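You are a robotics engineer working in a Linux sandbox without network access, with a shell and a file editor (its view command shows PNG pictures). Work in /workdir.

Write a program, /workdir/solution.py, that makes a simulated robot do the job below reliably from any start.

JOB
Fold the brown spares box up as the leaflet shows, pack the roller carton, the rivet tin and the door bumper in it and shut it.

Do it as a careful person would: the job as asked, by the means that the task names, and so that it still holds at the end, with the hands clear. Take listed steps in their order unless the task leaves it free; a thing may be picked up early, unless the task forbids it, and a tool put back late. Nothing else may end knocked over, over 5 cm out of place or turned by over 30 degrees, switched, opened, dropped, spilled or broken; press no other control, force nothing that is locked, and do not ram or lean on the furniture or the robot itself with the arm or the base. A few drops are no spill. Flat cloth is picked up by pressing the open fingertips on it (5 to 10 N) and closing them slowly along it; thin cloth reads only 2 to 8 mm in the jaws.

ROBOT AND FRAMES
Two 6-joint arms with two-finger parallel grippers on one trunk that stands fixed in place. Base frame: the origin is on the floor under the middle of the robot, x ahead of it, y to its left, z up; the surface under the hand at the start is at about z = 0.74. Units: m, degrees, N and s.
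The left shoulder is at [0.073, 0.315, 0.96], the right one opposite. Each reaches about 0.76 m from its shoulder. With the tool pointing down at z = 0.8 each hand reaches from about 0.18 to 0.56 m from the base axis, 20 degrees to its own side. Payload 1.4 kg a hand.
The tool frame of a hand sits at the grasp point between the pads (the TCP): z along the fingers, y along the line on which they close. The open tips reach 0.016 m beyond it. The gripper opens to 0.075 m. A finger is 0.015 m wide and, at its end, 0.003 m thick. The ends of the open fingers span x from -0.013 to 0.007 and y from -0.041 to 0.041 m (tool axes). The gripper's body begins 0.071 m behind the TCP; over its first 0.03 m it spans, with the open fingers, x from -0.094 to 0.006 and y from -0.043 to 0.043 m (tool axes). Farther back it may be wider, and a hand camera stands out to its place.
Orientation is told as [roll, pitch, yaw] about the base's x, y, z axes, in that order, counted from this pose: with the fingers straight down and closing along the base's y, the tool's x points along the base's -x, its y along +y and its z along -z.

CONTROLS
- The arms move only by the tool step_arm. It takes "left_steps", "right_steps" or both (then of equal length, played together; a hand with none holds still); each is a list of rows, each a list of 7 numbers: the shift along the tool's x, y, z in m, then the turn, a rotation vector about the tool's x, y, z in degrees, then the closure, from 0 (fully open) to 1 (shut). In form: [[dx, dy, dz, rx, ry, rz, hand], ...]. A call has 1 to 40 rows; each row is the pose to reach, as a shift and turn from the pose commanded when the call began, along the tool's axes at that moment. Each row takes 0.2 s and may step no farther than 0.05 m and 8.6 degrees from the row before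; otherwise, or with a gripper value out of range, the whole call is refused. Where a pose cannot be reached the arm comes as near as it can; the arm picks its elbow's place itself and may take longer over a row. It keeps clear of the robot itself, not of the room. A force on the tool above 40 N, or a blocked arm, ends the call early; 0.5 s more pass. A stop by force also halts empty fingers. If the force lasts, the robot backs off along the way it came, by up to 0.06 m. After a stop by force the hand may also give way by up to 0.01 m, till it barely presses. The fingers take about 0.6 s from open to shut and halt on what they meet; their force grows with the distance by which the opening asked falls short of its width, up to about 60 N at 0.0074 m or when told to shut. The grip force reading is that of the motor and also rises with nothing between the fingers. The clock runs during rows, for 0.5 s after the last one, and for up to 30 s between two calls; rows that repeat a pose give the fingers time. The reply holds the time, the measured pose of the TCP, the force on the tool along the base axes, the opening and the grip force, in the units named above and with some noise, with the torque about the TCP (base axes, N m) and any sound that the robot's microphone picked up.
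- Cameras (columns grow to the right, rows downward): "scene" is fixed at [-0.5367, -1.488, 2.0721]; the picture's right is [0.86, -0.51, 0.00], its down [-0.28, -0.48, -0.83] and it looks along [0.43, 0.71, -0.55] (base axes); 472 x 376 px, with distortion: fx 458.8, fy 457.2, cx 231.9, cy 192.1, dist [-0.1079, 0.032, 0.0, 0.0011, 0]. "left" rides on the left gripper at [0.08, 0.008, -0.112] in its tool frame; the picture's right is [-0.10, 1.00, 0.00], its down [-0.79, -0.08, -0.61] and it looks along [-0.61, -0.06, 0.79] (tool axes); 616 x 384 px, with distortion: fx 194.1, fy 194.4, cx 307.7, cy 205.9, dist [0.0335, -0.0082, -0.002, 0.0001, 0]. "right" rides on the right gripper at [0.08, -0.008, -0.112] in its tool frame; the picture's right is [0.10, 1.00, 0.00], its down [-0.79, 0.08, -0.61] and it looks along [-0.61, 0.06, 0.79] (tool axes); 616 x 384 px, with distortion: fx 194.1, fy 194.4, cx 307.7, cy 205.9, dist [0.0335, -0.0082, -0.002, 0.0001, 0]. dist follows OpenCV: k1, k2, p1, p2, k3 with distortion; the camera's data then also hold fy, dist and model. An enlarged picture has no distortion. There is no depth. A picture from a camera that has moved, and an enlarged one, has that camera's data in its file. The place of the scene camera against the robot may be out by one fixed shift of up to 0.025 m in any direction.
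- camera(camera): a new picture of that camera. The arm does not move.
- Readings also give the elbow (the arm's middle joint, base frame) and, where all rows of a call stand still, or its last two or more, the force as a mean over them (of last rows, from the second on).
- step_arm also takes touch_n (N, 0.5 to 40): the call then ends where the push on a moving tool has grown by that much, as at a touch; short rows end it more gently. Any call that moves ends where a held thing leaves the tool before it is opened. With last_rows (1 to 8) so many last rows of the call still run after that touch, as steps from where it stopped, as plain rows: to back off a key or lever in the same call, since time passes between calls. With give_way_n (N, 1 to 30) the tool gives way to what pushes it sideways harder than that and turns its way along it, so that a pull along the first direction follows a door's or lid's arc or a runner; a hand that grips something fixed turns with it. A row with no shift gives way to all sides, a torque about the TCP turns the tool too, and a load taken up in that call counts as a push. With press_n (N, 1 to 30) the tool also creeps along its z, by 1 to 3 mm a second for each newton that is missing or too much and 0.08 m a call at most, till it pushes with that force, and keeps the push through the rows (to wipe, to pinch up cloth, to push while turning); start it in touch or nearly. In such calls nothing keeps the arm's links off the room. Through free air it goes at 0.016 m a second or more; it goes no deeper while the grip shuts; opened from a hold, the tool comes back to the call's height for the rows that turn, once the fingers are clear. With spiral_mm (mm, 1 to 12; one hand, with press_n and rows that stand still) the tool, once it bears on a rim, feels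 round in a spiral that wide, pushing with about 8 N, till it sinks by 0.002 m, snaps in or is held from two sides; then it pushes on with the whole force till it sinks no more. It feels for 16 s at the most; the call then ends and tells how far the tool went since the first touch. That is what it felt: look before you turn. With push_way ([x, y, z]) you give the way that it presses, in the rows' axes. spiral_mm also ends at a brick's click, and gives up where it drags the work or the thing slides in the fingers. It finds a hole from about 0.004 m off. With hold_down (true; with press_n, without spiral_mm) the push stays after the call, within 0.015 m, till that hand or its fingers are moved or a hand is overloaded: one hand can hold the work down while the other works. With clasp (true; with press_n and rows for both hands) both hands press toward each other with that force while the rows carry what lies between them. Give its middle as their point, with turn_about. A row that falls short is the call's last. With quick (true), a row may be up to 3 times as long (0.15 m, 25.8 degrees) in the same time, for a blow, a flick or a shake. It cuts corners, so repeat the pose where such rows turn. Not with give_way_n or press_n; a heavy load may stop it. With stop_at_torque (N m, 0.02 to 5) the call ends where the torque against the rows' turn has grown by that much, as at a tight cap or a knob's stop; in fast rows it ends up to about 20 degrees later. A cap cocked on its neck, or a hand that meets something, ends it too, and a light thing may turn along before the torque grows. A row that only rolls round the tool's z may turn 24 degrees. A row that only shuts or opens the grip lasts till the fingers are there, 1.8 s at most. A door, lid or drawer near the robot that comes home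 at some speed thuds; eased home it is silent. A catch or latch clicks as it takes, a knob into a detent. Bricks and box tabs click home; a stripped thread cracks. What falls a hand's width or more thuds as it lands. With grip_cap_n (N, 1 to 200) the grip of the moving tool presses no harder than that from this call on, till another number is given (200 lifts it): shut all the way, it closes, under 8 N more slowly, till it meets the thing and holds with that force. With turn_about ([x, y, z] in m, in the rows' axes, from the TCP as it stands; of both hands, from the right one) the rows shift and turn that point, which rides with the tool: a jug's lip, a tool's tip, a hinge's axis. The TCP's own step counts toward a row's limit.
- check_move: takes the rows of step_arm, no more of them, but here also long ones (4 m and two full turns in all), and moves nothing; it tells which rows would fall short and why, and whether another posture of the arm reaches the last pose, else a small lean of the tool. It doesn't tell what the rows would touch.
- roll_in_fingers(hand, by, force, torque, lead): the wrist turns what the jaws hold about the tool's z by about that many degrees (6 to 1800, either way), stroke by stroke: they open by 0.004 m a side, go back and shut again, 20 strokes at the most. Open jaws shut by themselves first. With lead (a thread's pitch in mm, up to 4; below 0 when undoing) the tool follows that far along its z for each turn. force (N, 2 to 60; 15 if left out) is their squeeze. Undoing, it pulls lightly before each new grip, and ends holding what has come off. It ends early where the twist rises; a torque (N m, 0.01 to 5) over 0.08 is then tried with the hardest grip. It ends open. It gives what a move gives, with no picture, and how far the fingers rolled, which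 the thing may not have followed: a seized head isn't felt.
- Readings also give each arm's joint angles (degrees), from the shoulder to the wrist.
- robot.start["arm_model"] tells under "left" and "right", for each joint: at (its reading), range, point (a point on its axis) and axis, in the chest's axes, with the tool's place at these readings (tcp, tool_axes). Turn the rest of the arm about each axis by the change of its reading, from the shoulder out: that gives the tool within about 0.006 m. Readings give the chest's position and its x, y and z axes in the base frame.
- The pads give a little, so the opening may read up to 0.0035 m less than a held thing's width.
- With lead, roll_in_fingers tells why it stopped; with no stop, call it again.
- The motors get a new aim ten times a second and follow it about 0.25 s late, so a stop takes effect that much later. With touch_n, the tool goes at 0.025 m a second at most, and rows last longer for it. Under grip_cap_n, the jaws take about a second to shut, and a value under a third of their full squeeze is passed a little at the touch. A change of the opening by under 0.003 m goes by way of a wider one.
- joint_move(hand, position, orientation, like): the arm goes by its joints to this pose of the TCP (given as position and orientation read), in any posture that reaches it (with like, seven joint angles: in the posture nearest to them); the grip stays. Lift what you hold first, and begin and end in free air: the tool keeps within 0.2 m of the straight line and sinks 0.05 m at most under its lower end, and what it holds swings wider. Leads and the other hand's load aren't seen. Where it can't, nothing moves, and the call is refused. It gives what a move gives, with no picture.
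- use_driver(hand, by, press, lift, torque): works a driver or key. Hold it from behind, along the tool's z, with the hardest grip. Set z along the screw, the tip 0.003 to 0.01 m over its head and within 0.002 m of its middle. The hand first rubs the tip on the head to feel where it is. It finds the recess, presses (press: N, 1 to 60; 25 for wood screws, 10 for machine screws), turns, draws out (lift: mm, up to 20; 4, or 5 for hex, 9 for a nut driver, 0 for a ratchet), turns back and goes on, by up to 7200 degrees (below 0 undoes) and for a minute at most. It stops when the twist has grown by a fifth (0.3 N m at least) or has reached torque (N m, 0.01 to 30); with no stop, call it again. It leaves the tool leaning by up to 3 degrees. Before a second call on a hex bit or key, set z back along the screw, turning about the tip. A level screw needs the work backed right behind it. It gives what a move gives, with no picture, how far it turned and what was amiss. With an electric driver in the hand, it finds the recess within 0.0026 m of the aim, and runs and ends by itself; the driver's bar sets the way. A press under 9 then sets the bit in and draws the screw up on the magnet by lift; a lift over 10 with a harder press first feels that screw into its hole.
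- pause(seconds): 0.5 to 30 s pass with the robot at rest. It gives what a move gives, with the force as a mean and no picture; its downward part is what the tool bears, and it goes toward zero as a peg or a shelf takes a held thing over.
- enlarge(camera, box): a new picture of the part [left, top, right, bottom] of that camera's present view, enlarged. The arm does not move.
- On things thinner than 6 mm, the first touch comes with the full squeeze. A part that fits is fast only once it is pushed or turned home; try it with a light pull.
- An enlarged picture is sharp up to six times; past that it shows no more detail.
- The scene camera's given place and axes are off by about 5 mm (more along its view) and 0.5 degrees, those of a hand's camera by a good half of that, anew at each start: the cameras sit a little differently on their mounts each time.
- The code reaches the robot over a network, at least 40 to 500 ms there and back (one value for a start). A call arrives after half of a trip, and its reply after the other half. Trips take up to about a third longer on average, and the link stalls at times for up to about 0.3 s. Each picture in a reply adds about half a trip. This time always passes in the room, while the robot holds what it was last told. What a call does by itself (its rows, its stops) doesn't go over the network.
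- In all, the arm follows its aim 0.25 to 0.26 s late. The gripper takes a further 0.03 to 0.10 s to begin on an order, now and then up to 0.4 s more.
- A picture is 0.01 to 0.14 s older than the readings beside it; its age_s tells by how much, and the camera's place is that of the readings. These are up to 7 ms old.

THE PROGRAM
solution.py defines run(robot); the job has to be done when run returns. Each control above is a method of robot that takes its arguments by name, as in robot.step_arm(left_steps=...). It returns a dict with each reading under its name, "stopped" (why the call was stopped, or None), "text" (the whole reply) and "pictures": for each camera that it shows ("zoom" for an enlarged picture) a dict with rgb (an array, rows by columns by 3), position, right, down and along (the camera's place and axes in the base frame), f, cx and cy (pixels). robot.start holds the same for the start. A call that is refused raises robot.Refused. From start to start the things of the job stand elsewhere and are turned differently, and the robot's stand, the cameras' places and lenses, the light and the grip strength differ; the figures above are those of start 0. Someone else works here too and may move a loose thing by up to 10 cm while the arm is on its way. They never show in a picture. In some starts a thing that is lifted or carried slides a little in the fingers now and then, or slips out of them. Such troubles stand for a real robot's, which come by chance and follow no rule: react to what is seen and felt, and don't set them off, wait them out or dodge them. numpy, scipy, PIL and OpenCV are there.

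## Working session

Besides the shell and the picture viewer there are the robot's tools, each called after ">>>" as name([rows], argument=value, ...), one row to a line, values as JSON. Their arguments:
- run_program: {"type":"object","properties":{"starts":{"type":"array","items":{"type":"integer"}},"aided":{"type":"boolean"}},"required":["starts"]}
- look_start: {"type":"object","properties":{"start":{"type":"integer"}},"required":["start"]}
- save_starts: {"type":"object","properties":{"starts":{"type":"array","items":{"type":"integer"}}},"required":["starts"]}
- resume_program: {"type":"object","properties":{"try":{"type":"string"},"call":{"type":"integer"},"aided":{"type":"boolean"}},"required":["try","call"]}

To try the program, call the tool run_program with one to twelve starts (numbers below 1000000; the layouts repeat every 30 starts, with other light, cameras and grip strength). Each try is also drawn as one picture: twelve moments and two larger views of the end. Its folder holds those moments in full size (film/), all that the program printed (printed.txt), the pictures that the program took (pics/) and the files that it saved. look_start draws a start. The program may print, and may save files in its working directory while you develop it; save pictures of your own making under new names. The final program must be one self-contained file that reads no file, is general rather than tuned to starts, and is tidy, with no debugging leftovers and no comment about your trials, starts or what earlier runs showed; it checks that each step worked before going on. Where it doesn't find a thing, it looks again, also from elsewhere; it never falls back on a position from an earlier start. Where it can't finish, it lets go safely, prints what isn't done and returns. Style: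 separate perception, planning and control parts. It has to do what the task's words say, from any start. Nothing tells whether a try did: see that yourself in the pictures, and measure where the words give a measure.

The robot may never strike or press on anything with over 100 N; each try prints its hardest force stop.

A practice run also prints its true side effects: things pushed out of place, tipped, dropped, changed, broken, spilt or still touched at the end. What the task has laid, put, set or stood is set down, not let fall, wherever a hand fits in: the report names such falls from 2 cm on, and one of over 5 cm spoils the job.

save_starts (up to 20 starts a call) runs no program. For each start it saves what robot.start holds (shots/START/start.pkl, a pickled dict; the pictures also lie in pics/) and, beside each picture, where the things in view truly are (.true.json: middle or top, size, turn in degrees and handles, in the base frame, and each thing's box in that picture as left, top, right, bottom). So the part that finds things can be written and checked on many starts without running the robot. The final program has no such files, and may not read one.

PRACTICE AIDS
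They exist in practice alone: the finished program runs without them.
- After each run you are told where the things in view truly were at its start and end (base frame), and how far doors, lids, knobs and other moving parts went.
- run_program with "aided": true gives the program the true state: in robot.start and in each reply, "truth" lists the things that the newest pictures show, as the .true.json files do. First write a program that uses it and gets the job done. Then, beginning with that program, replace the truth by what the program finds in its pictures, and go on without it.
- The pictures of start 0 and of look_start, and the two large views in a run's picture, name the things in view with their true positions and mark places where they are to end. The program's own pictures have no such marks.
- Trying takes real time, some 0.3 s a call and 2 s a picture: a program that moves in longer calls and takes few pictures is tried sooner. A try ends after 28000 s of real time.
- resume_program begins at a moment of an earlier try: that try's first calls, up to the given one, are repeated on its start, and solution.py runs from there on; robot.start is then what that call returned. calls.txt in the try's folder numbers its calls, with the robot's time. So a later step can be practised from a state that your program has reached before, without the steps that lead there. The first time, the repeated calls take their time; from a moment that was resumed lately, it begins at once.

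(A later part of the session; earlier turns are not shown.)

```bash
cd /workdir && cat src/d_moves.py
```

```text
from d_plan import *  # build: drop

# ======================================================================================
# Planning: the moves. Each is a list of phases in the box's frame, and begins with a phase
# of one step in free air. Places are in mm here.
# ======================================================================================

TIP_CORNERS = mm(*[(x, y, 0) for x in (6, -5) for y in (-2, 2)])
WIDTH = {"inner": 49.7, "side": 52.5, "flap": 45.0}


def tip_at(place, turn):
    """The tool's pose with the fingertips over a place and about as low as it."""
    return pose(mm(*place) - turn @ TIP - Z * 0.7 * (TIP_CORNERS @ turn[2]).min(), turn)


def touch_down(at, opening, weight):
    """Steps that land softly on at(0), coming from at(height), and then bear down."""
    return [Step(at(12), opening, speed=0.08), Step(at(6), opening, speed=0.03),
            Step(at(0), opening, speed=0.016), Step(at(0), opening, -3 * Z, 0.016),
            Step(at(0), opening, -weight * Z, 0.04)]


def hold(spot, weight, turn):
    """Bear down on a panel that lies flat."""
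    def at(height):
        return tip_at((*spot, BOARD / MM + height), turn)

    return [[Step(at(70))], touch_down(at, 0.0, weight)]


def pinch(crease, top, along, weight, dip, turn):
    """Lift a flat edge: one finger stands inside the crease, the other one draws the edge up.

    That outer finger aims below the table by the dip, so that it cannot pass over the edge.
    """
    panel, width = PANELS[crease], WIDTH[crease.strip("+-")]
    inset = 11 if crease == "inner" else 14
    stand = panel.pivot / MM + np.abs(panel.axis) * along - panel.outward * inset + Z * 1.4
    wide, down = (inset + width + 9) * MM, -weight * Z

    def at(angle, opening=None, height=0):
        span = panel.outward * (inset + width * cos(angle)) + Z * (width * sin(angle) - BOARD / MM - dip)
        span = unit(span) * opening / MM if opening else span
        slope = heading([span @ panel.outward, span[2]])
        return tip_at(stand + span / 2 + Z * height, rot(panel.axis * slope) @ turn)

    catch = touch_down(lambda height: at(0, wide, height), wide, weight) + [Step(at(0), 0, down, 0.03, dwell=1)]
    lift = [Step(at(angle), 0, down, 0.05, {crease: angle}) for angle in np.linspace(0, top, 8)[1:]]
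    leave = [Step(at(top, wide), wide, down, 0.03, dwell=0.2), Step(at(top, wide, 2), wide, speed=0.08),
             Step(at(top, wide, 20), wide), Step(at(0.3 * top, wide, 50), wide)]
    return [[Step(at(0, wide, 30), wide)], catch, lift[:-1] + [lift[-1].held_for(0.6)], leave]


def rest_angle(top):
    """The angle to which a crease springs back after it was held at this one."""
    return 0.63 * (top - 10)


def push_over(crease, start, top, along, opening, turn):
    """Fold a panel whose edge is off the table, and ease it back. An open hand uses its outer finger."""
    panel, width = PANELS[crease], WIDTH[crease.strip("+-")]
    hinge = panel.pivot / MM + np.abs(panel.axis) * along
    taper, thickness = (0, 1.4) if opening else (10, 4.4)
    finger = heading([-turn[:, 2] @ panel.outward, -turn[2, 2]]) + taper
    to_middle = pose(-turn[:, 1] * np.sign(turn[:, 1] @ panel.outward) * opening / 2)

    def spoke(angle):
        return panel.outward * cos(angle) + Z * sin(angle)

    def at(angle, back=0, up=0):
        face = max(angle, finger)
        overlap = np.interp(angle - finger, [-25, 10], [np.clip(width * sin(start) - 2, 5, 12), 12])
        place = hinge + width * spoke(angle) - overlap * spoke(face) - thickness * spoke(face + 90)
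        return to_middle @ tip_at(np.maximum(place, [-np.inf, -np.inf, 0.5]) + panel.outward * back + Z * up, turn)

    def push(angle):
        return (np.interp(angle - start, [0, 25], [0, 4]) * spoke(angle + 90)
                - np.interp(angle - finger, [-70, -45, -15, 30], [6, 3.5, 1.5, 0]) * spoke(angle))

    rest = max(start, rest_angle(top))
    meet = [Step(at(start, 16, 8), opening), Step(at(start, 16), opening, speed=0.02),
            Step(at(start), opening, push(start), 0.03)]
    over = [Step(at(angle), opening, push(angle), 0.06, {crease: angle})
            for angle in np.linspace(start, top, int(abs(top - start) / 8) + 2)]
    back = [Step(at(angle), opening, push(angle) * share, 0.08, {crease: angle})
            for angle, share in np.linspace((top, 1), (rest, 0), 7)[1:]]
    return [[Step(at(start, 16, 35), opening)], meet, over,
            back + [Step(at(rest, 10, up), opening, angles={crease: rest}) for up in (0, 45)]]


def ear_name(side, end):
    return ("front" if end > 0 else "back") + " ear" + "+-"[side < 0]


def on_ear(side, end, wall, ear, up=0):
    """The place at which an ear is gripped, and the angles of the two creases that carry it."""
    name = ear_name(side, end)
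    angles = {name: ear, PANELS[name].parent: wall}
    return apply(fold(angles)[name], mm(side * (119 + up), end * 114, 1.4)) / MM, angles


def twist(step, start, top, slack):
    """Take a small panel between the fingers and swing it in. The hand begins turned ahead by the slack."""
    rest = rest_angle(top) - 2
    swing = [step(angle, 1.5 + 0.6 * max(0, slack - angle))
             for angle in np.linspace(start, top, int(abs(top - start) / 7) + 2)]
    back = [step(angle, 1.5) for angle in np.linspace(top, rest, 6)]
    return [[step(start, 45, 50)], [step(start, 45)] + swing + [swing[-1].held_for(5)],
            back + [step(rest, 30).held_for(0.2), step(rest, 30, 50)]]


def twist_ear(side, end, now, top, slack, turn):
    name = ear_name(side, end)

    def step(ear, opening, up=0):
        wall = np.interp(ear - now[name], [0, 20], [now[PANELS[name].parent], 80])
        place, angles = on_ear(side, end, wall, ear, up)
        turned = rot(Y * side * 10) @ rot(Z * side * end * max(ear, slack)) @ turn
        return Step(tip_at(place, turned), opening * MM, speed=0.08, angles=angles)

    return twist(step, now[name], top, slack)


def twist_wing(name, top, now, slack):
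    """The wrist ends up tilted away from the wing's crease, so that the inner finger clears the lid."""
    side = PANELS[name].outward[0]

    def step(wing, opening, up=0):
        angles = {**now, "back": now["back"] + np.interp(wing - now[name], [0, 60], [0, 4])}
        tilt = np.interp(wing, [slack, top], [-13, 22 * side])
        turn = fold({**angles, name: max(wing, slack)})[name][:3, :3] @ rot(X * 90) @ attitude(90 - 90 * side, tilt)
        place = apply(fold({**angles, name: wing})[name], mm(side * 118, -238, 1.4))
        return Step(pose(place - turn @ (TIP + Z * up * MM), turn), opening * MM, speed=0.08, angles=FLAT)

    return twist(step, now[name], top, slack)


def bear_on_ear(side, wall, ear, lean_x):
    """Grip a back ear and press it on the floor, which stands its side wall upright."""
    def step(wall, opening, up=0, weight=0, speed=0.08):
        place, angles = on_ear(side, -1, wall, ear)
        turn = rot(Y * side * (86 - wall)) @ attitude(side * (90 - ear), lean_x)
        return Step(tip_at(place + Z * up, turn), opening * MM, -weight * Z, speed, angles)

    return [[step(wall, 30, 50)],
            [step(wall, 30), step(wall, 0).held_for(0.6), step(92, 0, 0, 5, 0.03), step(92, 0, 0, 14, 0.05)],
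            [step(92, 0, 0, 2, 0.1), step(92, 30), step(92, 30, 5)], [step(92, 30, 60)]]


# ---- Strokes across the front and back creases. A row holds the place (y, z) of one fingertip,
# the hand's lean towards +y, its opening and the force (y, z) that it exerts. Strokes run
# along the panels, so their clearances are reckoned as if the box were flat.

FLAT = dict.fromkeys(CREASES, 0.0)
FRONT, BACK = ("front", "top", "inner"), ("back", "lid", "flap")


def stroke(rows, finger, leans_x=(0, 0), parts=4, speed=0.05):
    """Steps from the first row on. The finger is 1 for the one towards +y, else -1."""
    rows, steps = np.vstack([np.linspace(a, b, parts + 1)[1:] for a, b in zip(rows, rows[1:])] or rows), []
    for lean_x, (y, z, lean, opening, *push) in zip(np.linspace(*leans_x, len(rows)), rows):
        turn = attitude(0, lean_x, lean)
        place = mm(0, y, z) - turn @ (TIP + Y * finger * opening * MM / 2)
        steps.append(Step(pose(place, turn), opening * MM, (0, *push), speed, FLAT))
    return steps


def outside(panel, distance, **angles):
    """The place (y, z) on a panel's outer face at this distance from its crease."""
    flat = PANELS[panel].pivot * Y + PANELS[panel].outward * distance * MM
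    return apply(fold(angles)[panel], flat)[1:] / MM


def on_inner(front, top, inner, distance):
    place = outside("inner", distance, front=front, top=top, inner=inner)
    return place + [2 * max(0, sin(front + top + inner)), 0]


def roll_front(angles):
    """Raise the front wall, roll the inner wall over it and lever its tabs into their slots."""
    now = np.array([angles["front"], angles["top"], angles["inner"]])

    def on(front, top, inner, distance):
        return on_inner(*np.maximum((front, top, inner), now), distance)

    def astride(y, z, lean, heel, *push):
        return (y, z, lean, (heel - y) / cos(lean), *push)

    def squeezing(rows, parts):
        return [Step(step.tool, 0, step.push, step.speed, FLAT) for step in stroke(rows, -1, (-5, -5), parts)]

    upright = [(*on(70, 15, 15, 31), 25, 36, -2, -2), (*on(82, 16, 15, 31), 22, 36, -2, -1),
               astride(*on(91, 28, 26, 32), 15, 90, -2.9, -4.1), astride(*on(91, 42, 26, 32), 15, 90, -2.3, -4.7)]
    if now[0] < 20:
        edge = outside("inner", 50, **angles)
        y, z = edge[0] - 2, max(2.5, edge[1] - 10)
        entry = [(y + 13, z + 34, 42, 0, 0, 0), (y + 13, z + 6, 42, 0, 0, 0),
                 (y + 13, z, 42, 0, 0, 0), (y, z, 42, 0, -4.5, 0)]
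        rising = [(*on(10, 12, 14, 46), 42, 0, -4.5, 1), (*on(30, 15, 15, 44), 38, 0, -3, 0.5),
                  (*on(55, 15, 15, 43), 30, 36, -2, 0)]
    else:
        y, z = on(0, 0, 0, 31)
        entry = [(y + 25, z + 35, 30, 20, 0, 0), (y + 15, z + 8, 30, 20, 0, 0), (y, z, 30, 20, -1, 0)]
        rising = []
    over = [astride(*on(91, 62, 26, 33), 20, 86, -1.5, -5), astride(*on(91, 62, 26, 19), 25, 78, -4, -7),
            astride(*on(91, 66, 26, 19), 25, 80, -2, -7)]
    down = [astride(50, 45, 22, 80, -1.5, -9), astride(50, 38, 20, 80, -1.5, -10),
            astride(49, 26, 12, 79, -1.5, -7), astride(48, 14, 3, 79, -1, -4), astride(48, 8, 0, 79, 0, -2.5)]
    shut, levered = (67.5, 7, 0, 10.4, 0, -4), (67.5, 7, -9, 14, 0, -9)
    return [stroke(entry[:1], -1),
            stroke(entry[:2], -1, parts=1, speed=0.1) + stroke(entry[1:], -1, parts=1, speed=0.025)
            + stroke(entry[-1:] + rising + upright, -1),
            stroke(upright[-1:] + over, -1), stroke(over[-1:] + down, -1, (0, -5)),
            squeezing([shut], 1) + squeezing([shut, levered], 12) + squeezing([levered, shut], 5)
            + stroke([shut, (67.5, 7, 0, 11, 0, -1.5)], -1, (-5, -5), 1) * 6,
            stroke([(67, 7, 0, 12, 0, -1.5), (52, 9, 0, 42, 0, 0), (52, 90, 0, 42, 0, 0)], -1, (-5, -5))]


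def steer_flap(goal, rest, now, grip):
    """Grip the lid's flap and lead it to a goal, then ease it to rest. These are angles of BACK."""
    (along, tilt), flattest = grip, 31

    def step(angles, opening=0, away=0, up=0, speed=0.1):
        slope, angles = sum(angles), dict(zip(BACK, angles))
        turn = rot(X * (90 - slope)) @ attitude(0, -tilt)
        rise = np.clip(2 * (slope - flattest), 0, slope)
        place = mm(along, *outside("flap", 24, **angles)) + mm(0, -away * cos(rise), away * sin(rise) + up)
        return Step(pose(place - turn @ (TIP - Y * BOARD / 2), turn), opening * MM, speed=speed, angles=angles)

    start, wide = np.array([now[crease] for crease in BACK]), 44
    if start[0] + start[1] < 4:
        start, wide = np.maximum(start, [1, 0, 0]), 27
    start[2] += max(0, flattest - start.sum())
    catch = [step(start, wide, 38, 8), step(start, wide, 38, speed=0.02), step(start, wide, speed=0.04),
             step(start).held_for(0.8)]
    lead = [step(angles) for angles in np.linspace(start, goal, 17)[1:]]
    ease = [step(angles) for angles in np.linspace(goal, rest, 9)[1:]]
    return [[step(start, wide, 45, 25)], catch, lead + [lead[-1].held_for(5)],
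            ease + [step(rest, 27).held_for(0.4), step(rest, 27, 55)]]


# ---- Shutting. The hand at the back brings the lid down. The hand at the front backs up the
# front wall, tucks the flap in behind it and presses the lid home. Their steps match one by one.

AJAR = 55  # where the lid is told to stand while the flap swings over the front wall


def in_step(front, back):
    return {"left": stroke(front, -1, (-8, -8), 5, 0.07), "right": stroke(back, 1, (-8, -8), 5, 0.07)}


def on_lid(back, lid, distance, lean, opening, force=None):
    """A row that pushes the lid from behind, somewhat downward so that the box does not tip."""
    force = force or min(200 / distance, np.interp(lid, [7, 12], [1.7, 9]))
    slope = back + lid
    return (*outside("lid", distance, back=back, lid=lid), lean, opening,
            force * (sin(slope) + 0.35 * cos(slope)), force * (cos(slope) - 0.35 * sin(slope)))


def astride_lid(lid, *push, gap=0):
    """A row with one finger on the lid and the other one behind the back wall."""
    place = outside("lid", 42, back=90, lid=lid)
    span = place - [-78 - gap, 42]
    return (*place, -heading(span), np.hypot(*span), *push)


LID_AJAR = (115, 140, 45, 0, 0, 0), astride_lid(AJAR, 1, -4.5, gap=3)
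LID_TUCKED = (100, 115, 42, 0, 0, 0), astride_lid(76, 1.5, -4.5)


def swing_lid(angles):
    def swung(back, lid, *rest):
        return on_lid(max(back, angles["back"]), np.clip(angles["lid"], lid, 58), *rest)

    y, z = outside("lid", 48, **angles)
    slope = angles["back"] + angles["lid"]
    swing = [swung(70, 20, 47, -48, 15, 1.6), swung(90, 30, 45, -45, 45), swung(90, 48, 43, -42, 50),
             astride_lid(AJAR, 1.5, -4.5, gap=3)]
    lean, behind = (np.interp(slope, [30, 60], ends) for ends in ([-68, -55], [85, 36 * sin(slope)]))
    back = [(y - behind, z - 25 * min(cos(slope), 0), lean, 0, 0, 0),
            *[(y, z, lean, 0, 0, 0)] * 2, *swing, *[LID_AJAR[1]] * 2]
    front = [(125, 80, 45, 0, 0, 0), (95, 43, 45, 0, 0, 0), (80, 43, 45, 0, 0, 0),
             *[(80, 43, 45, 0, -0.9 * row[4], 0) for row in swing], (125, 55, 50, 0, 0, 0), LID_AJAR[0]]
    return in_step(front[:1], back[:1]), in_step(front, back)


def tuck_flap(rest):
    """The finger comes down along the lid's own arc, sticks to the flap and then steers both."""
    def on_flap(lid, flap, force):
        y, z = outside("flap", 33, back=89, lid=lid + 1, flap=flap)
        return y + 1, z, 45, 0, force * cos(lid + flap), -force * sin(lid + flap)

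    front = [on_flap(50, rest, 0), on_flap(59, rest + 3, 0), on_flap(65, rest + 14, 1), on_flap(66, 92, 2.2),
             on_flap(66, 108, 3.2), on_flap(71, 105, 3.2), on_flap(75, 101, 3)]
    back = [LID_AJAR[1], LID_AJAR[1], astride_lid(AJAR + 2, 1.5, -4), astride_lid(AJAR + 5, 3, -3.5),
            astride_lid(AJAR + 7, 4, -3.5), astride_lid(68, 4, -3.5), astride_lid(76, 3.8, -4)]
    y, z = front[-1][:2]
    return (in_step([LID_AJAR[0], *front], [LID_AJAR[1], *back]),
            in_step([front[-1], (y + 18, z + 8, 45, 0, 0, 0), LID_TUCKED[0]], [back[-1], *[LID_TUCKED[1]] * 2]))


def over_lid():
    """Where the hands begin if the flap is in already."""
    return in_step([LID_TUCKED[0]], [(-55, 95, -32, 52, 0, 0)])


def press_lid():
    pressing, clear = (48, 54, 25, 0, -1, -8), (-70, 120, -25, 60, 0, 0)
    down = in_step([LID_TUCKED[0], (45, 105, 25, 0, 0, 0), (47, 66, 25, 0, 0, -1), (48, 56, 25, 0, 0, -2), pressing],
                   [LID_TUCKED[1], LID_TUCKED[1], astride_lid(84, 2, -4), astride_lid(88, 2, -4), astride_lid(88, 3.5, -4)])
    away = in_step([pressing, *[(48, 54, 25, 0, 0, -6)] * 2, (48, 57, 25, 0, 0, 0), (60, 130, 25, 0, 0, 0)],
                   [astride_lid(88, 3.5, -4), astride_lid(88, 0, 0), clear, clear, clear])
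    return down, away


# ---- Carrying things

def grasps(thing):
    """Poses of the tool in a thing's frame, each with the width gripped and how unsure it is."""
    if thing.is_round:
        ways = itertools.product([0], (0, -15, -28, -38, -45), range(0, 360, 15))
    else:
        ways = [*itertools.product([0], (0, -15, 15, -30), (0, 180)),
                *itertools.product([0], (0, -15, -30), (90, 270) * bool(thing.size[0] < 63 * MM)),
                *itertools.product((10, -10, 18, -18), (0, -20), (0, 180))]
    for roll, tilt, azimuth in ways:
        turn = rot(Z * azimuth) @ attitude(0, tilt, roll)
        middle = Z * (thing.size[2] / 2 + 2 * MM)
        width = thing.size[1 - azimuth // 90 % 2]
        unsure = (0.2 * abs(tilt) + 1.5 * abs(roll)) * MM + 0.3 * (width - thing.size[1])
        yield pose(middle - turn @ mm(-3, 0, 8), turn), width, unsure


def carry(world, thing, goal, grasp, width):
    """Take a thing to the goal, no higher above the table than it has to be."""
    def step(frame, height, opening, speed=0.1, **rest):
        return Step(inverse(world.box) @ pose(Z * height * MM) @ frame @ grasp, opening, speed=speed, **rest)

    def clear(frame, height):
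        frame = pose(Z * height * MM) @ frame
        balls = np.vstack([thing.balls(frame), hand_balls(frame @ grasp, width)])
        return min([gap_to_box(world.box, world.angles, balls)]
                   + [other.gaps(balls).min() for other in world.others(thing)]) > 12 * MM

    count = int(np.linalg.norm((goal - thing.frame)[:3, 3]) / 0.03) + 5
    frames = [blend(thing.frame, goal, share) for share in np.linspace(0, 1, count)]
    heights = [next((height for height in (14, 40, 75) if clear(frame, height)), 90) for frame in frames]
    heights = [max(heights[max(k - 1, 0):k + 2]) for k in range(count)]
    wide, ajar = min(width + 26 * MM, FULL_OPENING), min(width + 10 * MM, FULL_OPENING)
    return [[step(thing.frame, max(heights[0], 55), FULL_OPENING)],
            [step(thing.frame, 25, wide), step(thing.frame, 0, wide, 0.04, dwell=0.2),
             step(thing.frame, 0, 0, dwell=1)],
            [step(thing.frame, 8, 0, 0.04)] + [step(*place, 0) for place in zip(frames, heights)],
            [step(goal, 14, 0, 0.06), step(goal, 0, 0, 0.016), step(goal, 0, 0, 0.016, push=-1.5 * Z, dwell=0.4)],
            [step(goal, 0, 0), step(goal, 0, ajar, dwell=0.6), step(goal, 30, ajar, 0.06), step(goal, 80, ajar)]]


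def plan_carry(world, hand, thing, goals, like=None):
    """A roomy way to take a thing to one of the goals. A grasp like the given pose is preferred."""
    def room(tool, opening):
        rooms = Posture.at(world, hand, Step(tool, opening)).rooms(touching=True, handled=thing)
        return min(*rooms.values(), 20 * MM)

    takings, options = [], []
    for grasp, width, unsure in grasps(thing):
        taking = room(thing.frame @ grasp, min(width + 26 * MM, FULL_OPENING))
        unsure += 0 if like is None else 0.1 * MM * difference(like, thing.frame @ grasp)[1]
        takings += [(taking - unsure, grasp, width)] * bool(taking > 0)
    for merit, grasp, width in sorted(takings, key=lambda option: -option[0])[:16]:
        for rank, goal in enumerate(goals):
            leaving = room(goal @ grasp, width + 10 * MM)
            options += [(merit + leaving - 2 * MM * rank / len(goals), goal, grasp, width)] * bool(leaving > 0)
    options.sort(key=lambda option: -option[0])
    job = Job(hand, lambda option: carry(world, thing, *option[1:]), options[:20], thing)
    return choose_moves(world, job, wanted=3 * MM)[0]


WORK_ZONE = mm([(-178, -335, 0), (178, 140, 50)], [(-100, 0, 0), (100, 196, 50)], [(-25, -400, 0), (55, 240, 50)])


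def work_zone_gaps(start, goal, balls):
    """To all that the box sweeps on its way to the goal, and to the room for folding it there."""
    swept = [(blend(start, goal, share), block) for share in np.linspace(0, 1, 5) for block in PANEL_BLOCKS]
    flat = balls * [1, 1, 0, 1] + [0, 0, TABLE_Z, 0]
    return np.min([gaps_to_block(carried(inverse(frame), flat), block)
                   for frame, block in swept + [(goal, block) for block in WORK_ZONE]], 0)


def from_left_arm(frame):
    return np.linalg.norm(frame[:2, 3] - ARM_BASE["left"][:2])


def parking_places(world, thing, workplace):
    """Places for a thing near the left hand and out of the way, the roomiest first."""
    room = world.room
    frames = [pose([x, y, TABLE_Z], rot(Z * yaw)) for x in np.arange(0.27, 0.62, 0.015)
              for y in np.arange(0.1, 0.45, 0.015) for yaw in (0, 90)]
    balls = np.array([thing.balls(frame) for frame in frames])
    flat = balls.reshape(-1, 4)
    gaps = [work_zone_gaps(world.box, workplace, flat) - 7 * MM, room.gaps(flat) - 50 * MM,
            flat[:, 0] - room.near - 5 * MM, room.left - flat[:, 1] - 12 * MM]
    gaps += [other.gaps(flat) - 15 * MM for other in world.others(thing)]
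    reach = np.array([from_left_arm(frame) for frame in frames])
    merits = np.minimum(np.min(gaps, 0).reshape(balls.shape[:2]).min(1), 30 * MM) - 0.6 * (reach - 0.36) ** 2 - (reach > 0.53)
    return [frames[k] @ pose(rotation=rot(Z * yaw)) for k in np.argsort(-merits)[:3]
            for yaw in (range(0, 360, 60) if thing.is_round else (0, 180))]


def handover_places(world):
    """A place on the flat blank that both hands reach."""
    spot = np.clip(apply(inverse(world.box), [0.35, 0, 0]), mm(-50, -220, 2.8), mm(50, 130, 2.8))
    return [world.box @ pose(spot, rot(Z * yaw)) for yaw in (0, 180, 45, 225, 90, 270)]


def packing_places(world, thing):
    return [world.box @ pose(thing.slot, rot(Z * yaw)) for yaw in range(0, 360, 15 if thing.is_round else 180)]
```

```bash
cd /workdir && cat src/d_plan.py src/e_control.py
```

```text
from c_things import *  # build: drop

# ======================================================================================
# Planning: attitudes of the hands, clearances and free ways
# ======================================================================================


def attitude(azimuth, lean_x=0.0, lean_y=0.0):
    """Fingers down with their slanted edge towards the azimuth; the wrist leans to +x and +y."""
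    return rot(Y * lean_x) @ rot(-X * lean_y) @ rot(Z * azimuth) @ DOWN


def attitudes(liked, leeway=(20, 10, 10)):
    """Attitudes (azimuth, lean to x, lean to y) around a liked one, the nearest first."""
    shares = [(0, -0.5, 0.5, -1, 1) if spare else (0,) for spare in leeway]
    shares = sorted(itertools.product(*shares), key=np.linalg.norm)
    return [attitude(*angles) for angles in np.array(liked) + np.array(shares) * leeway]


class Step:
    """A pose of a hand, with its opening, the force it exerts and the creases' angles by then."""

    def __init__(self, tool, opening=0.0, push=(0, 0, 0), speed=0.1, angles=None, dwell=0.0):
        self.tool, self.opening, self.speed, self.dwell = tool, opening, speed, dwell
        self.push, self.angles = np.asarray(push, float), angles or {}

    def within(self, frame):
        return Step(frame @ self.tool, self.opening, frame[:3, :3] @ self.push, self.speed,
                    self.angles, self.dwell)

    def held_for(self, seconds):
        return Step(self.tool, self.opening, self.push, self.speed, self.angles, seconds)


def pushing(hand, joints, push):
    """The joint aims at which the soft arm exerts this force."""
    if not push.any():
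        return joints
    return joints + tip_jacobian(hand, joints) @ push / JOINT_STIFFNESS * (1 + GEAR_GIVE)


def told_balls(hand, joints):
    """The parts that the robot keeps apart, where it takes them to be."""
    return np.vstack([carried(forward(hand, joints), BODY_BALLS), arm_balls(hand, joints)])


def gap_to_box(box, angles, balls):
    """The gap to the panels that do not lie flat on the table."""
    frames = fold(angles)
    return min([gaps_to_block(carried(inverse(box @ frames[name]), balls), block).min()
                for name, block in zip(PANELS, PANEL_BLOCKS) if raised(name, frames[name])] + [1.0])


class Posture:
    """An arm's shape, both where it truly is and where its controller takes it to be."""

    def __init__(self, world, hand, joints, opening, push=np.zeros(3)):
        self.world, self.joints = world, joints
        self.aim = pushing(hand, joints, push)
        self.true = np.vstack([hand_balls(world.tool(hand, joints), opening),
                               arm_balls(hand, joints)])
        self.told = told_balls(hand, self.aim)
        self.told_hand = hand_balls(forward(hand, self.aim), opening, camera=False)

    @classmethod
    def at(cls, world, hand, step):
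        return cls(world, hand, world.joints_for(hand, step.tool), step.opening, step.push)

    def rooms(self, box=None, angles=None, touching=False, handled=None):
        """How much is to spare in each respect. While touching, the fingertips do not count."""
        world = self.world
        balls = self.true[self.true[:, 3] > 7 * MM] if touching else self.true
        bonus = 8 * MM * touching
        others = world.others(handled)
        return {"joints": min(spare_travel(self.joints), spare_travel(self.aim)),
                "platform": min(gaps_to_block(b, PLATFORM).min() for b in (self.true, self.told_hand)) - 6 * MM,
                "table": (balls[:, 2] - balls[:, 3]).min() - TABLE_Z + bonus,
                "box": gap_to_box(world.box if box is None else box,
                                  {**world.angles, **(angles or {})}, balls) + bonus,
                "things": min([thing.gaps(self.true).min() for thing in others] + [1.0]) + bonus,
                "room": world.room.gaps(self.true).min() if world.room else 1.0}

    def gap_to(self, other):
        return min(gap_between(self.true, other.true), gap_between(self.told, other.told)) - 10 * MM


class Job:
    """What a hand is to do: a move for each of some variants, the best liked one first.

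    A move is a list of phases, and a phase is a list of steps in the box's frame.
    """

    def __init__(self, hand, move_for, variants, handled=None):
        self.hand, self.move_for, self.variants, self.handled = hand, move_for, variants, handled

    def options(self, world, boxes):
        for variant in self.variants:
            move = self.move_for(variant)
            steps = sum(move, [])
            steps = steps[::max(2, len(steps) // 12)] + [phase[-1] for phase in move]
            room, postures = np.inf, []
            for box in boxes:
                postures.append([])
                for step in itertools.takewhile(lambda _: room > -10 * MM, steps):
                    postures[-1].append(Posture.at(world, self.hand, step.within(box)))
                    room = min(room, *postures[-1][-1].rooms(box, step.angles, True, self.handled).values())
            yield room, move, postures


def choose_moves(world, *jobs, boxes=None, wanted=14 * MM):
    """For one job or two, the best liked moves that leave the wanted room, or else the most."""
    seen = [[], [] if len(jobs) == 2 else [(np.inf, None, [])]]
    best, choice = -3 * MM, None
    for options in itertools.zip_longest(*(job.options(world, boxes or [world.box]) for job in jobs)):
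        for k, option in enumerate(options):
            if option is None or option[0] <= best:
                continue
            seen[k].append(option)
            for partner in seen[1 - k]:
                room = min(option[0], partner[0])
                for a, b in itertools.chain(*map(itertools.product, option[2], partner[2])):
                    room = min(room, a.gap_to(b)) if room > best else room
                if room > best + 2 * MM * bool(choice):
                    best, choice = room, [option[1], partner[1]][::1 - 2 * k]
        if best >= wanted:
            break
    world.chosen = choice, best  # build: drop
    if not choice:
        raise Trouble("the hands have no room to work")
    return choice[:len(jobs)]


def find_way(world, hand, start, goal, opening, other, apart):
    """Joint angles that lead through free air to a goal so far apart from the other arm, or None."""
    def room(joints):
        posture = Posture(world, hand, joints, opening)
        return np.array([*posture.rooms().values(), posture.gap_to(other)])

    if room(goal)[-1] < apart:
        return None
    ends = [(joints, room(joints) - 2 * MM) for joints in (start, goal)]

    def clear(joints):
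        aways = [(np.abs(joints - end).max() * MM, spare) for end, spare in ends]
        needed = [np.maximum(spare + 0.3 * away, np.minimum(spare + 1.2 * away, 4 * MM)) for away, spare in aways]
        return (room(joints) > np.minimum(np.minimum(*needed), mm(4, 12, 25, 20, 20, 20, 15))).all()

    def passes(a, b):
        count = int(np.abs((b - a) * [1, 1, 1, 0.6, 0.5, 0.3]).max() / 2.5) + 1
        shares = sorted(np.arange(1, count) / count, key=lambda share: abs(share - 0.5))
        return all(clear(a + (b - a) * share) for share in shares)

    def stops(joints):
        tool = world.tool(hand, joints)
        aside = np.sign(ARM_BASE[hand][1]) * Y
        shifts = [Z * 0.05, Z * 0.12, (Z + aside) * 0.08, aside * 0.1, Z * 0.2, (Z + aside) * 0.16]
        return [world.joints_for(hand, pose(shift) @ tool) for shift in shifts]

    random = np.random.default_rng(0)
    fixed = [stop for pair in zip(stops(start), stops(goal)) for stop in pair] + [REST[hand]]
    drawn = [start + (goal - start) * random.uniform() + random.normal(0, 20, 6) for _ in range(120)]
    if passes(start, goal):
        return [goal]
    trees = [[[start]], [[goal]]]
    for stop in filter(clear, fixed + drawn):
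        ways = [next((way + [stop] for way in tree[:8] if passes(way[-1], stop)), None)
                for tree in trees]
        if all(ways):
            return ways[0][1:] + ways[1][-2::-1]
        for tree, way in zip(trees, ways):
            tree += [way] if way else []
    return None


REST = {hand: backward(hand, pose([0.33, side * 0.3, 0.98], attitude(-side * 20)))
        for hand, side in zip(HANDS, (1, -1))}
from d_moves import *  # build: drop
import re
from contextlib import suppress

# ======================================================================================
# Control
# ======================================================================================

ROW = 0.2
ROWS_A_CALL = 40
FULL_SQUEEZE = 200
SLIDING_FRICTION = 0.5
CUT_SHORT = r".*(?:out of reach|commanded pose is now).*"


class Arm:
    """Turns true tool poses into rows for one arm, and keeps track of what it was told."""

    def __init__(self, hand, world, reading):
        self.hand, self.world = hand, world
        self.queue = []
        self.closure = 0.0
        self.squeeze = self.told_squeeze = FULL_SQUEEZE
        self.read(reading)
        self.restart()

    def read(self, reading):
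        turn = Rotation.from_euler("xyz", reading[self.hand + "_orientation"], degrees=True)
        self.reading = pose(reading[self.hand + "_position"], turn.as_matrix() @ DOWN)
        self.joints = backward(self.hand, self.reading)
        self.opening = reading[self.hand + "_opening"]

    def restart(self):
        """Take up the command from where the arm stands."""
        self.told, self.aim_joints, self.lead = self.reading, self.joints, np.zeros(6)
        self.push = np.zeros(3)
        self.queue.clear()

    @property
    def strain(self):
        """How far a load holds each joint off its aim."""
        return backward(self.hand, self.told) - self.lead * JOINT_FRICTION - self.joints

    @property
    def links(self):
        """The joint angles behind the gears, which give under a load."""
        return self.joints - self.strain * GEAR_GIVE

    @property
    def exerted(self):
        softness = tip_jacobian(self.hand, self.joints) / JOINT_STIFFNESS[:, None]
        return np.linalg.lstsq(softness, self.strain, rcond=None)[0]

    @property
    def tool(self):
        return self.world.tool(self.hand, self.links)

    @property
    def lag(self):
        """From the fingertips to where they are meant to be."""
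        return apply(self.aim, TIP) - apply(self.tool, TIP)

    @property
    def aim(self):
        return self.world.tool(self.hand, self.aim_joints)

    def confirm(self, tolerance, complaint):
        """Make sure that the fingertips have got to where they are meant to be."""
        self.world.lagged(self, complaint)  # build: drop
        if np.linalg.norm(self.lag) > tolerance:
            raise Trouble(complaint)

    def _add(self, joints):
        if joint_margin(joints) < -3:
            raise Trouble(f"the {self.hand} arm cannot reach that far")
        self.lead = np.clip(self.lead + (joints - self.aim_joints) / 0.12, -1, 1)
        self.aim_joints = joints
        led = pushing(self.hand, joints, self.push) + self.lead * JOINT_FRICTION
        led = np.clip(led, *(JOINT_LIMITS + [0.5, -0.5]).T)
        last, target = self.queue[-1][0] if self.queue else self.told, forward(self.hand, led)
        count = self._rows(last, target, 0.048, 8.3)
        self.queue += [(blend(last, target, (i + 1) / count), self.closure, self.push)
                       for i in range(count)]

    @staticmethod
    def _rows(a, b, shift, turn):
        change = inverse(a) @ b
        return max(1, int(np.ceil(max(np.linalg.norm(change[:3, 3]) / shift,
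                                      np.linalg.norm(rotvec(change)) / turn))))

    def line(self, tool, speed=0.15, push=(0, 0, 0)):
        """Go straight to a pose; push is the force that the tips are to exert there."""
        start, old, new = self.aim, self.push, np.asarray(push, float)
        count = self._rows(start, pose((new - old) * 2 * MM) @ tool, speed * ROW, 7.0)
        for i in range(count):
            self.push = old + (new - old) * (i + 1) / count
            self._add(self.world.joints_for(self.hand, blend(start, tool, (i + 1) / count)))
        return self

    def swing(self, joints):
        """Go by the joints, through free air."""
        start = self.aim_joints
        count = int(np.abs(joints - start).max() / 7) + 1
        for i in range(count):
            self._add(start + (joints - start) * (i + 1) / count)
        return self

    def follow(self, steps):
        for step in steps:
            self.open(step.opening).line(step.tool, step.speed, step.push).wait(round(step.dwell / ROW))
        return self

    def lift(self, height, way=Z):
        """Stop pushing, then draw back."""
        return self.line(self.aim, 0.1).line(pose(unit(way) * height) @ self.aim, 0.1)

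    def catch_up(self):
        """Push a little more or less, so that the fingertips get to where they are meant to be."""
        way = unit(self.push)
        return self.line(self.aim, 0.03, self.push + way * np.clip(250 * self.lag @ way, -1, 1))

    def brace(self, worker, weight):
        """Keep bearing down, and meet the other hand's queued sideways push row by row."""
        for _, _, push in worker.queue[len(self.queue):]:
            self.push = np.append(-0.3 * push[:2], -weight)
            self._add(self.aim_joints)
        return self

    def wait(self, rows=1):
        for _ in range(rows):
            self._add(self.aim_joints)
        return self

    def open(self, width):
        self.closure = float(np.clip(1 - width / FULL_OPENING, 0, 1))
        return self

    def rows(self, count):
        """The next rows of the queue; the last one is repeated if there are too few."""
        self.queue += self.queue[-1:] * (count - len(self.queue))
        changes = [(inverse(self.told) @ target, closure) for target, closure, _ in self.queue[:count]]
        return [[*map(float, change[:3, 3]), *map(float, rotvec(change)), closure]
                for change, closure in changes]

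    def played(self, count):
        self.told, self.queue = self.queue[count - 1][0], self.queue[count:]


class Mirror:
    """The robot with left and right exchanged, in its controls, its readings and its pictures."""

    FLIP = np.array([1, -1, 1])

    def __init__(self, robot):
        self.robot, self.Refused = robot, robot.Refused
        self.start = self._readings(robot.pause(seconds=0.5))

    def _readings(self, reply):
        signs = {"_position": self.FLIP, "_orientation": -self.FLIP, "_opening": 1}
        return {**reply, **{other_hand(hand) + key: np.multiply(reply[hand + key], sign)
                            for hand in HANDS for key, sign in signs.items()}}

    def step_arm(self, **arguments):
        signs = [*self.FLIP, *-self.FLIP, 1]
        steps = {other_hand(hand) + "_steps": np.multiply(arguments.pop(hand + "_steps"), signs).tolist()
                 for hand in HANDS if hand + "_steps" in arguments}
        return self._readings(self.robot.step_arm(**steps, **arguments))

    def joint_move(self, hand, position, orientation):
        return self._readings(self.robot.joint_move(hand=other_hand(hand), position=(self.FLIP * position).tolist(),
                                                    orientation=(-self.FLIP * orientation).tolist()))

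    def camera(self, camera):
        real = self.robot.camera(camera=other_hand(camera))["pictures"][other_hand(camera)]
        rgb = np.asarray(real["rgb"])[:, ::-1]
        picture = {**real, **{key: self.FLIP * real[key] for key in ("position", "down", "along")},
                   "right": -self.FLIP * real["right"], "rgb": rgb, "cx": rgb.shape[1] - 1 - real["cx"],
                   "dist": np.multiply(real["dist"], [1, 1, 1, -1, 1])}
        return {"pictures": {camera: picture}}


class Rig:
    """The robot: plays what the arms have queued and takes pictures."""

    def __init__(self, robot, world):
        self.robot, self.world = robot, world
        self.arms = {hand: Arm(hand, world, robot.start) for hand in HANDS}
        self.text = ""

    def use_mirror(self):
        """From now on work in the mirror image of the room."""
        flip = pose(rotation=np.diag(Mirror.FLIP))
        told = {other_hand(hand): flip @ arm.told @ flip for hand, arm in self.arms.items()}
        self.robot = Mirror(self.robot)
        for hand, arm in self.arms.items():
            arm.read(self.robot.start)
            arm.restart()
            arm.told = told[hand]

    def follow(self, **steps):
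        """Queue steps in the box's frame. Two hands keep in step with each other."""
        for pair in zip(*steps.values()):
            arms = [self.arms[hand].follow([step.within(self.world.box)]) for hand, step in zip(steps, pair)]
            for arm in arms:
                arm.wait(max(len(other.queue) for other in arms) - len(arm.queue))
        return self

    def play(self, carrying=False):
        self.text = ""
        while any(arm.queue for arm in self.arms.values()):
            busy = [arm for arm in self.arms.values() if arm.queue]
            count = min(ROWS_A_CALL, max(len(arm.queue) for arm in busy))
            arguments = {arm.hand + "_steps": arm.rows(count) for arm in busy}
            if any(arm.squeeze != arm.told_squeeze for arm in busy):
                arguments["grip_cap_n"] = min(arm.squeeze for arm in busy)
                for arm in busy:
                    arm.squeeze = arm.told_squeeze = arguments["grip_cap_n"]
            reply = self._call("step_arm", **arguments)
            why = reply["stopped"] or "".join(re.findall(CUT_SHORT, reply["text"]))
            if why and (carrying or "left the tool" not in why):
                for arm in self.arms.values():
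                    arm.restart()
                self.retell()
                raise Trouble(f"a move was cut short ({why})")
            for arm in busy:
                arm.played(min(map(int, re.findall(r"row (\d+)", why) + [count])))
            if why:
                print("   resumed after", why)  # build: drop
                self.retell()

    def retell(self):
        """Make sure that the arms' commands are the ones on record. A stop resets both."""
        def tell(arm):
            turn = Rotation.from_matrix(arm.told[:3, :3] @ DOWN).as_euler("xyz", degrees=True)
            return self._call("joint_move", hand=arm.hand, position=arm.told[:3, 3].tolist(),
                              orientation=turn.tolist())

        pressing_first = sorted(self.arms.values(), key=lambda arm: arm.push[2])
        for _ in range(5):
            if not any(tell(arm)["stopped"] for arm in pressing_first):
                return

    def _call(self, control, **arguments):
        try:
            reply = getattr(self.robot, control)(**arguments)
        except self.robot.Refused as refusal:
            raise Trouble(f"{control} was refused ({refusal})") from refusal
        self.text += reply["text"]
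        for arm in self.arms.values():
            arm.read(reply)
        return reply

    def travel(self, **steps):
        """Take one hand or both through free air to the poses of these steps."""
        goals = [(hand, self.world.joints_for(hand, step.tool), step.opening)
                 for hand, step in steps.items()]
        orders = list(itertools.permutations(goals))
        if len(goals) == 2:
            orders += [((b[0], REST[b[0]], b[2]), a, b) for a, b in orders]
        for order in orders:
            ways = self._ways(order)
            if ways:
                for (hand, goal, opening), way in zip(order, ways):
                    arm = self.arms[hand]
                    arm.squeeze = FULL_SQUEEZE
                    if opening < arm.opening - 3 * MM:
                        arm.open(opening).wait(2)
                        self.play()
                    if np.abs(goal - arm.aim_joints).max() > 0.5 or opening > arm.opening + 3 * MM:
                        for joints in way:
                            arm.open(opening).swing(joints)
                        self.play()
                    if np.abs(arm.strain).max() > 2:
                        print("   strain", arm.strain)  # build: drop
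                        self.retell()
                return
        raise Trouble("there is no free way for the hands")

    def _ways(self, order):
        state = {hand: (arm.aim_joints, arm.opening, arm.push) for hand, arm in self.arms.items()}
        ways = []
        for hand, goal, opening in order:
            start = state.pop(hand)[0]
            (other, stance), = state.items()
            last = len(ways) == len(order) - 1
            ways.append(find_way(self.world, hand, start, goal, opening,
                                 Posture(self.world, other, *stance), -4 * MM if last else 12 * MM))
            if ways[-1] is None:
                return None
            state[hand] = (goal, opening, np.zeros(3))
        return ways

    def stand_by(self, **moves):
        """Take the hands to the beginnings of these moves, and out of the way if they have none."""
        self.travel(**{hand: moves[hand][0][0].within(self.world.box) if hand in moves
                       else Step(self.world.tool(hand, REST[hand]), FULL_OPENING)
                       for hand in sorted(HANDS, key=moves.__contains__)})

    def get_ready(self, *jobs):
        moves = choose_moves(self.world, *jobs)
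        self.stand_by(**{job.hand: move for job, move in zip(jobs, moves)})
        return moves

    def push_along(self, arm, steps, weight):
        """Follow steps against a resistance, never far ahead of the fingertips and harder where they stall.

        The other hand bears down with this weight meanwhile.
        """
        steps = [step.within(self.world.box) for step in steps]
        places = np.array([apply(step.tool, TIP) for step in steps])
        ways = [unit(way) for way in np.gradient(places, axis=0)]
        told = reached = extra = 0
        while told < len(steps) - 1:
            ahead = np.clip(reached + 4, told, len(steps) - 1)
            extra = extra + 1 if ahead == told else extra * (0.5 if ahead > told + 1 else 1)
            if extra > 5:
                raise Trouble("the panel does not give way")
            for k in range(told, ahead + 1):
                arm.line(steps[k].tool, steps[k].speed, steps[k].push + extra * ways[reached])
            self.arms[other_hand(arm.hand)].brace(arm, weight)
            self.play()
            told, reached = ahead, np.linalg.norm(places - apply(arm.tool, TIP), axis=1).argmin()

    def slide(self, start, goal):
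        """With both hands bearing down on the box, slide it over the table."""
        def tips():
            return [apply(arm.tool, TIP) * [1, 1, 0] for arm in self.arms.values()]

        def span(a, b):
            return pose((a + b) / 2, rot(Z * heading(b - a)))

        def to_go(tool):
            return apply(goal @ tool, TIP) - apply(self.world.box @ tool, TIP)

        held = {arm: inverse(start) @ arm.aim for arm in self.arms.values()}
        grip, (shift, turn) = inverse(span(*tips())) @ start, difference(start, goal)
        for arm, tool in held.items():
            arm.line(arm.aim, 0.02, arm.push - SLIDING_FRICTION * arm.push[2] * unit(to_go(tool)))
        for share in np.linspace(0, 1, int(max(shift / (7 * MM), turn / 2)) + 2)[1:]:
            for arm, tool in held.items():
                arm.line(blend(start, goal, share) @ tool, push=arm.push)
        for rounds_left in (2, 1, 0):
            self.play()
            self.world.place_box(span(*tips()) @ grip)
            if rounds_left and max(np.linalg.norm(to_go(tool)) for tool in held.values()) > 4 * MM:
                for arm, tool in held.items():
                    arm.line(arm.aim, 0.01, arm.push + np.clip(220 * to_go(tool), -2.5, 2.5))

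    def set_down(self, arm):
        """Lower what a hand holds until it rests on something."""
        with suppress(Trouble):
            while arm.opening > 15 * MM and arm.aim[2, 3] > TABLE_Z + 20 * MM and arm.exerted[2] > -4:
                arm.line(pose(-8 * MM * Z) @ arm.aim, 0.02)
                self.play(carrying=True)

    def let_go(self):
        """Open the fingers a little and draw the hands back from whatever they touch."""
        for arm in sorted(self.arms.values(), key=lambda arm: -arm.tool[2, 3]):
            for way in (Z - arm.tool[:3, 2], Z, -arm.tool[:3, 2]):
                with suppress(Trouble):
                    arm.queue.clear()
                    if arm.tool[2, 3] < TABLE_Z + 0.2:
                        arm.open(arm.opening + 15 * MM).line(arm.aim).wait(4).lift(0.08, way)
                        self.play()
                    break

    def view(self, hand):
        picture = self.robot.camera(camera=hand)["pictures"][hand]
        arms = {arm.hand: (arm.links, arm.opening) for arm in self.arms.values()}
        return View(picture, hand, arms, self.world.cast[hand])
```

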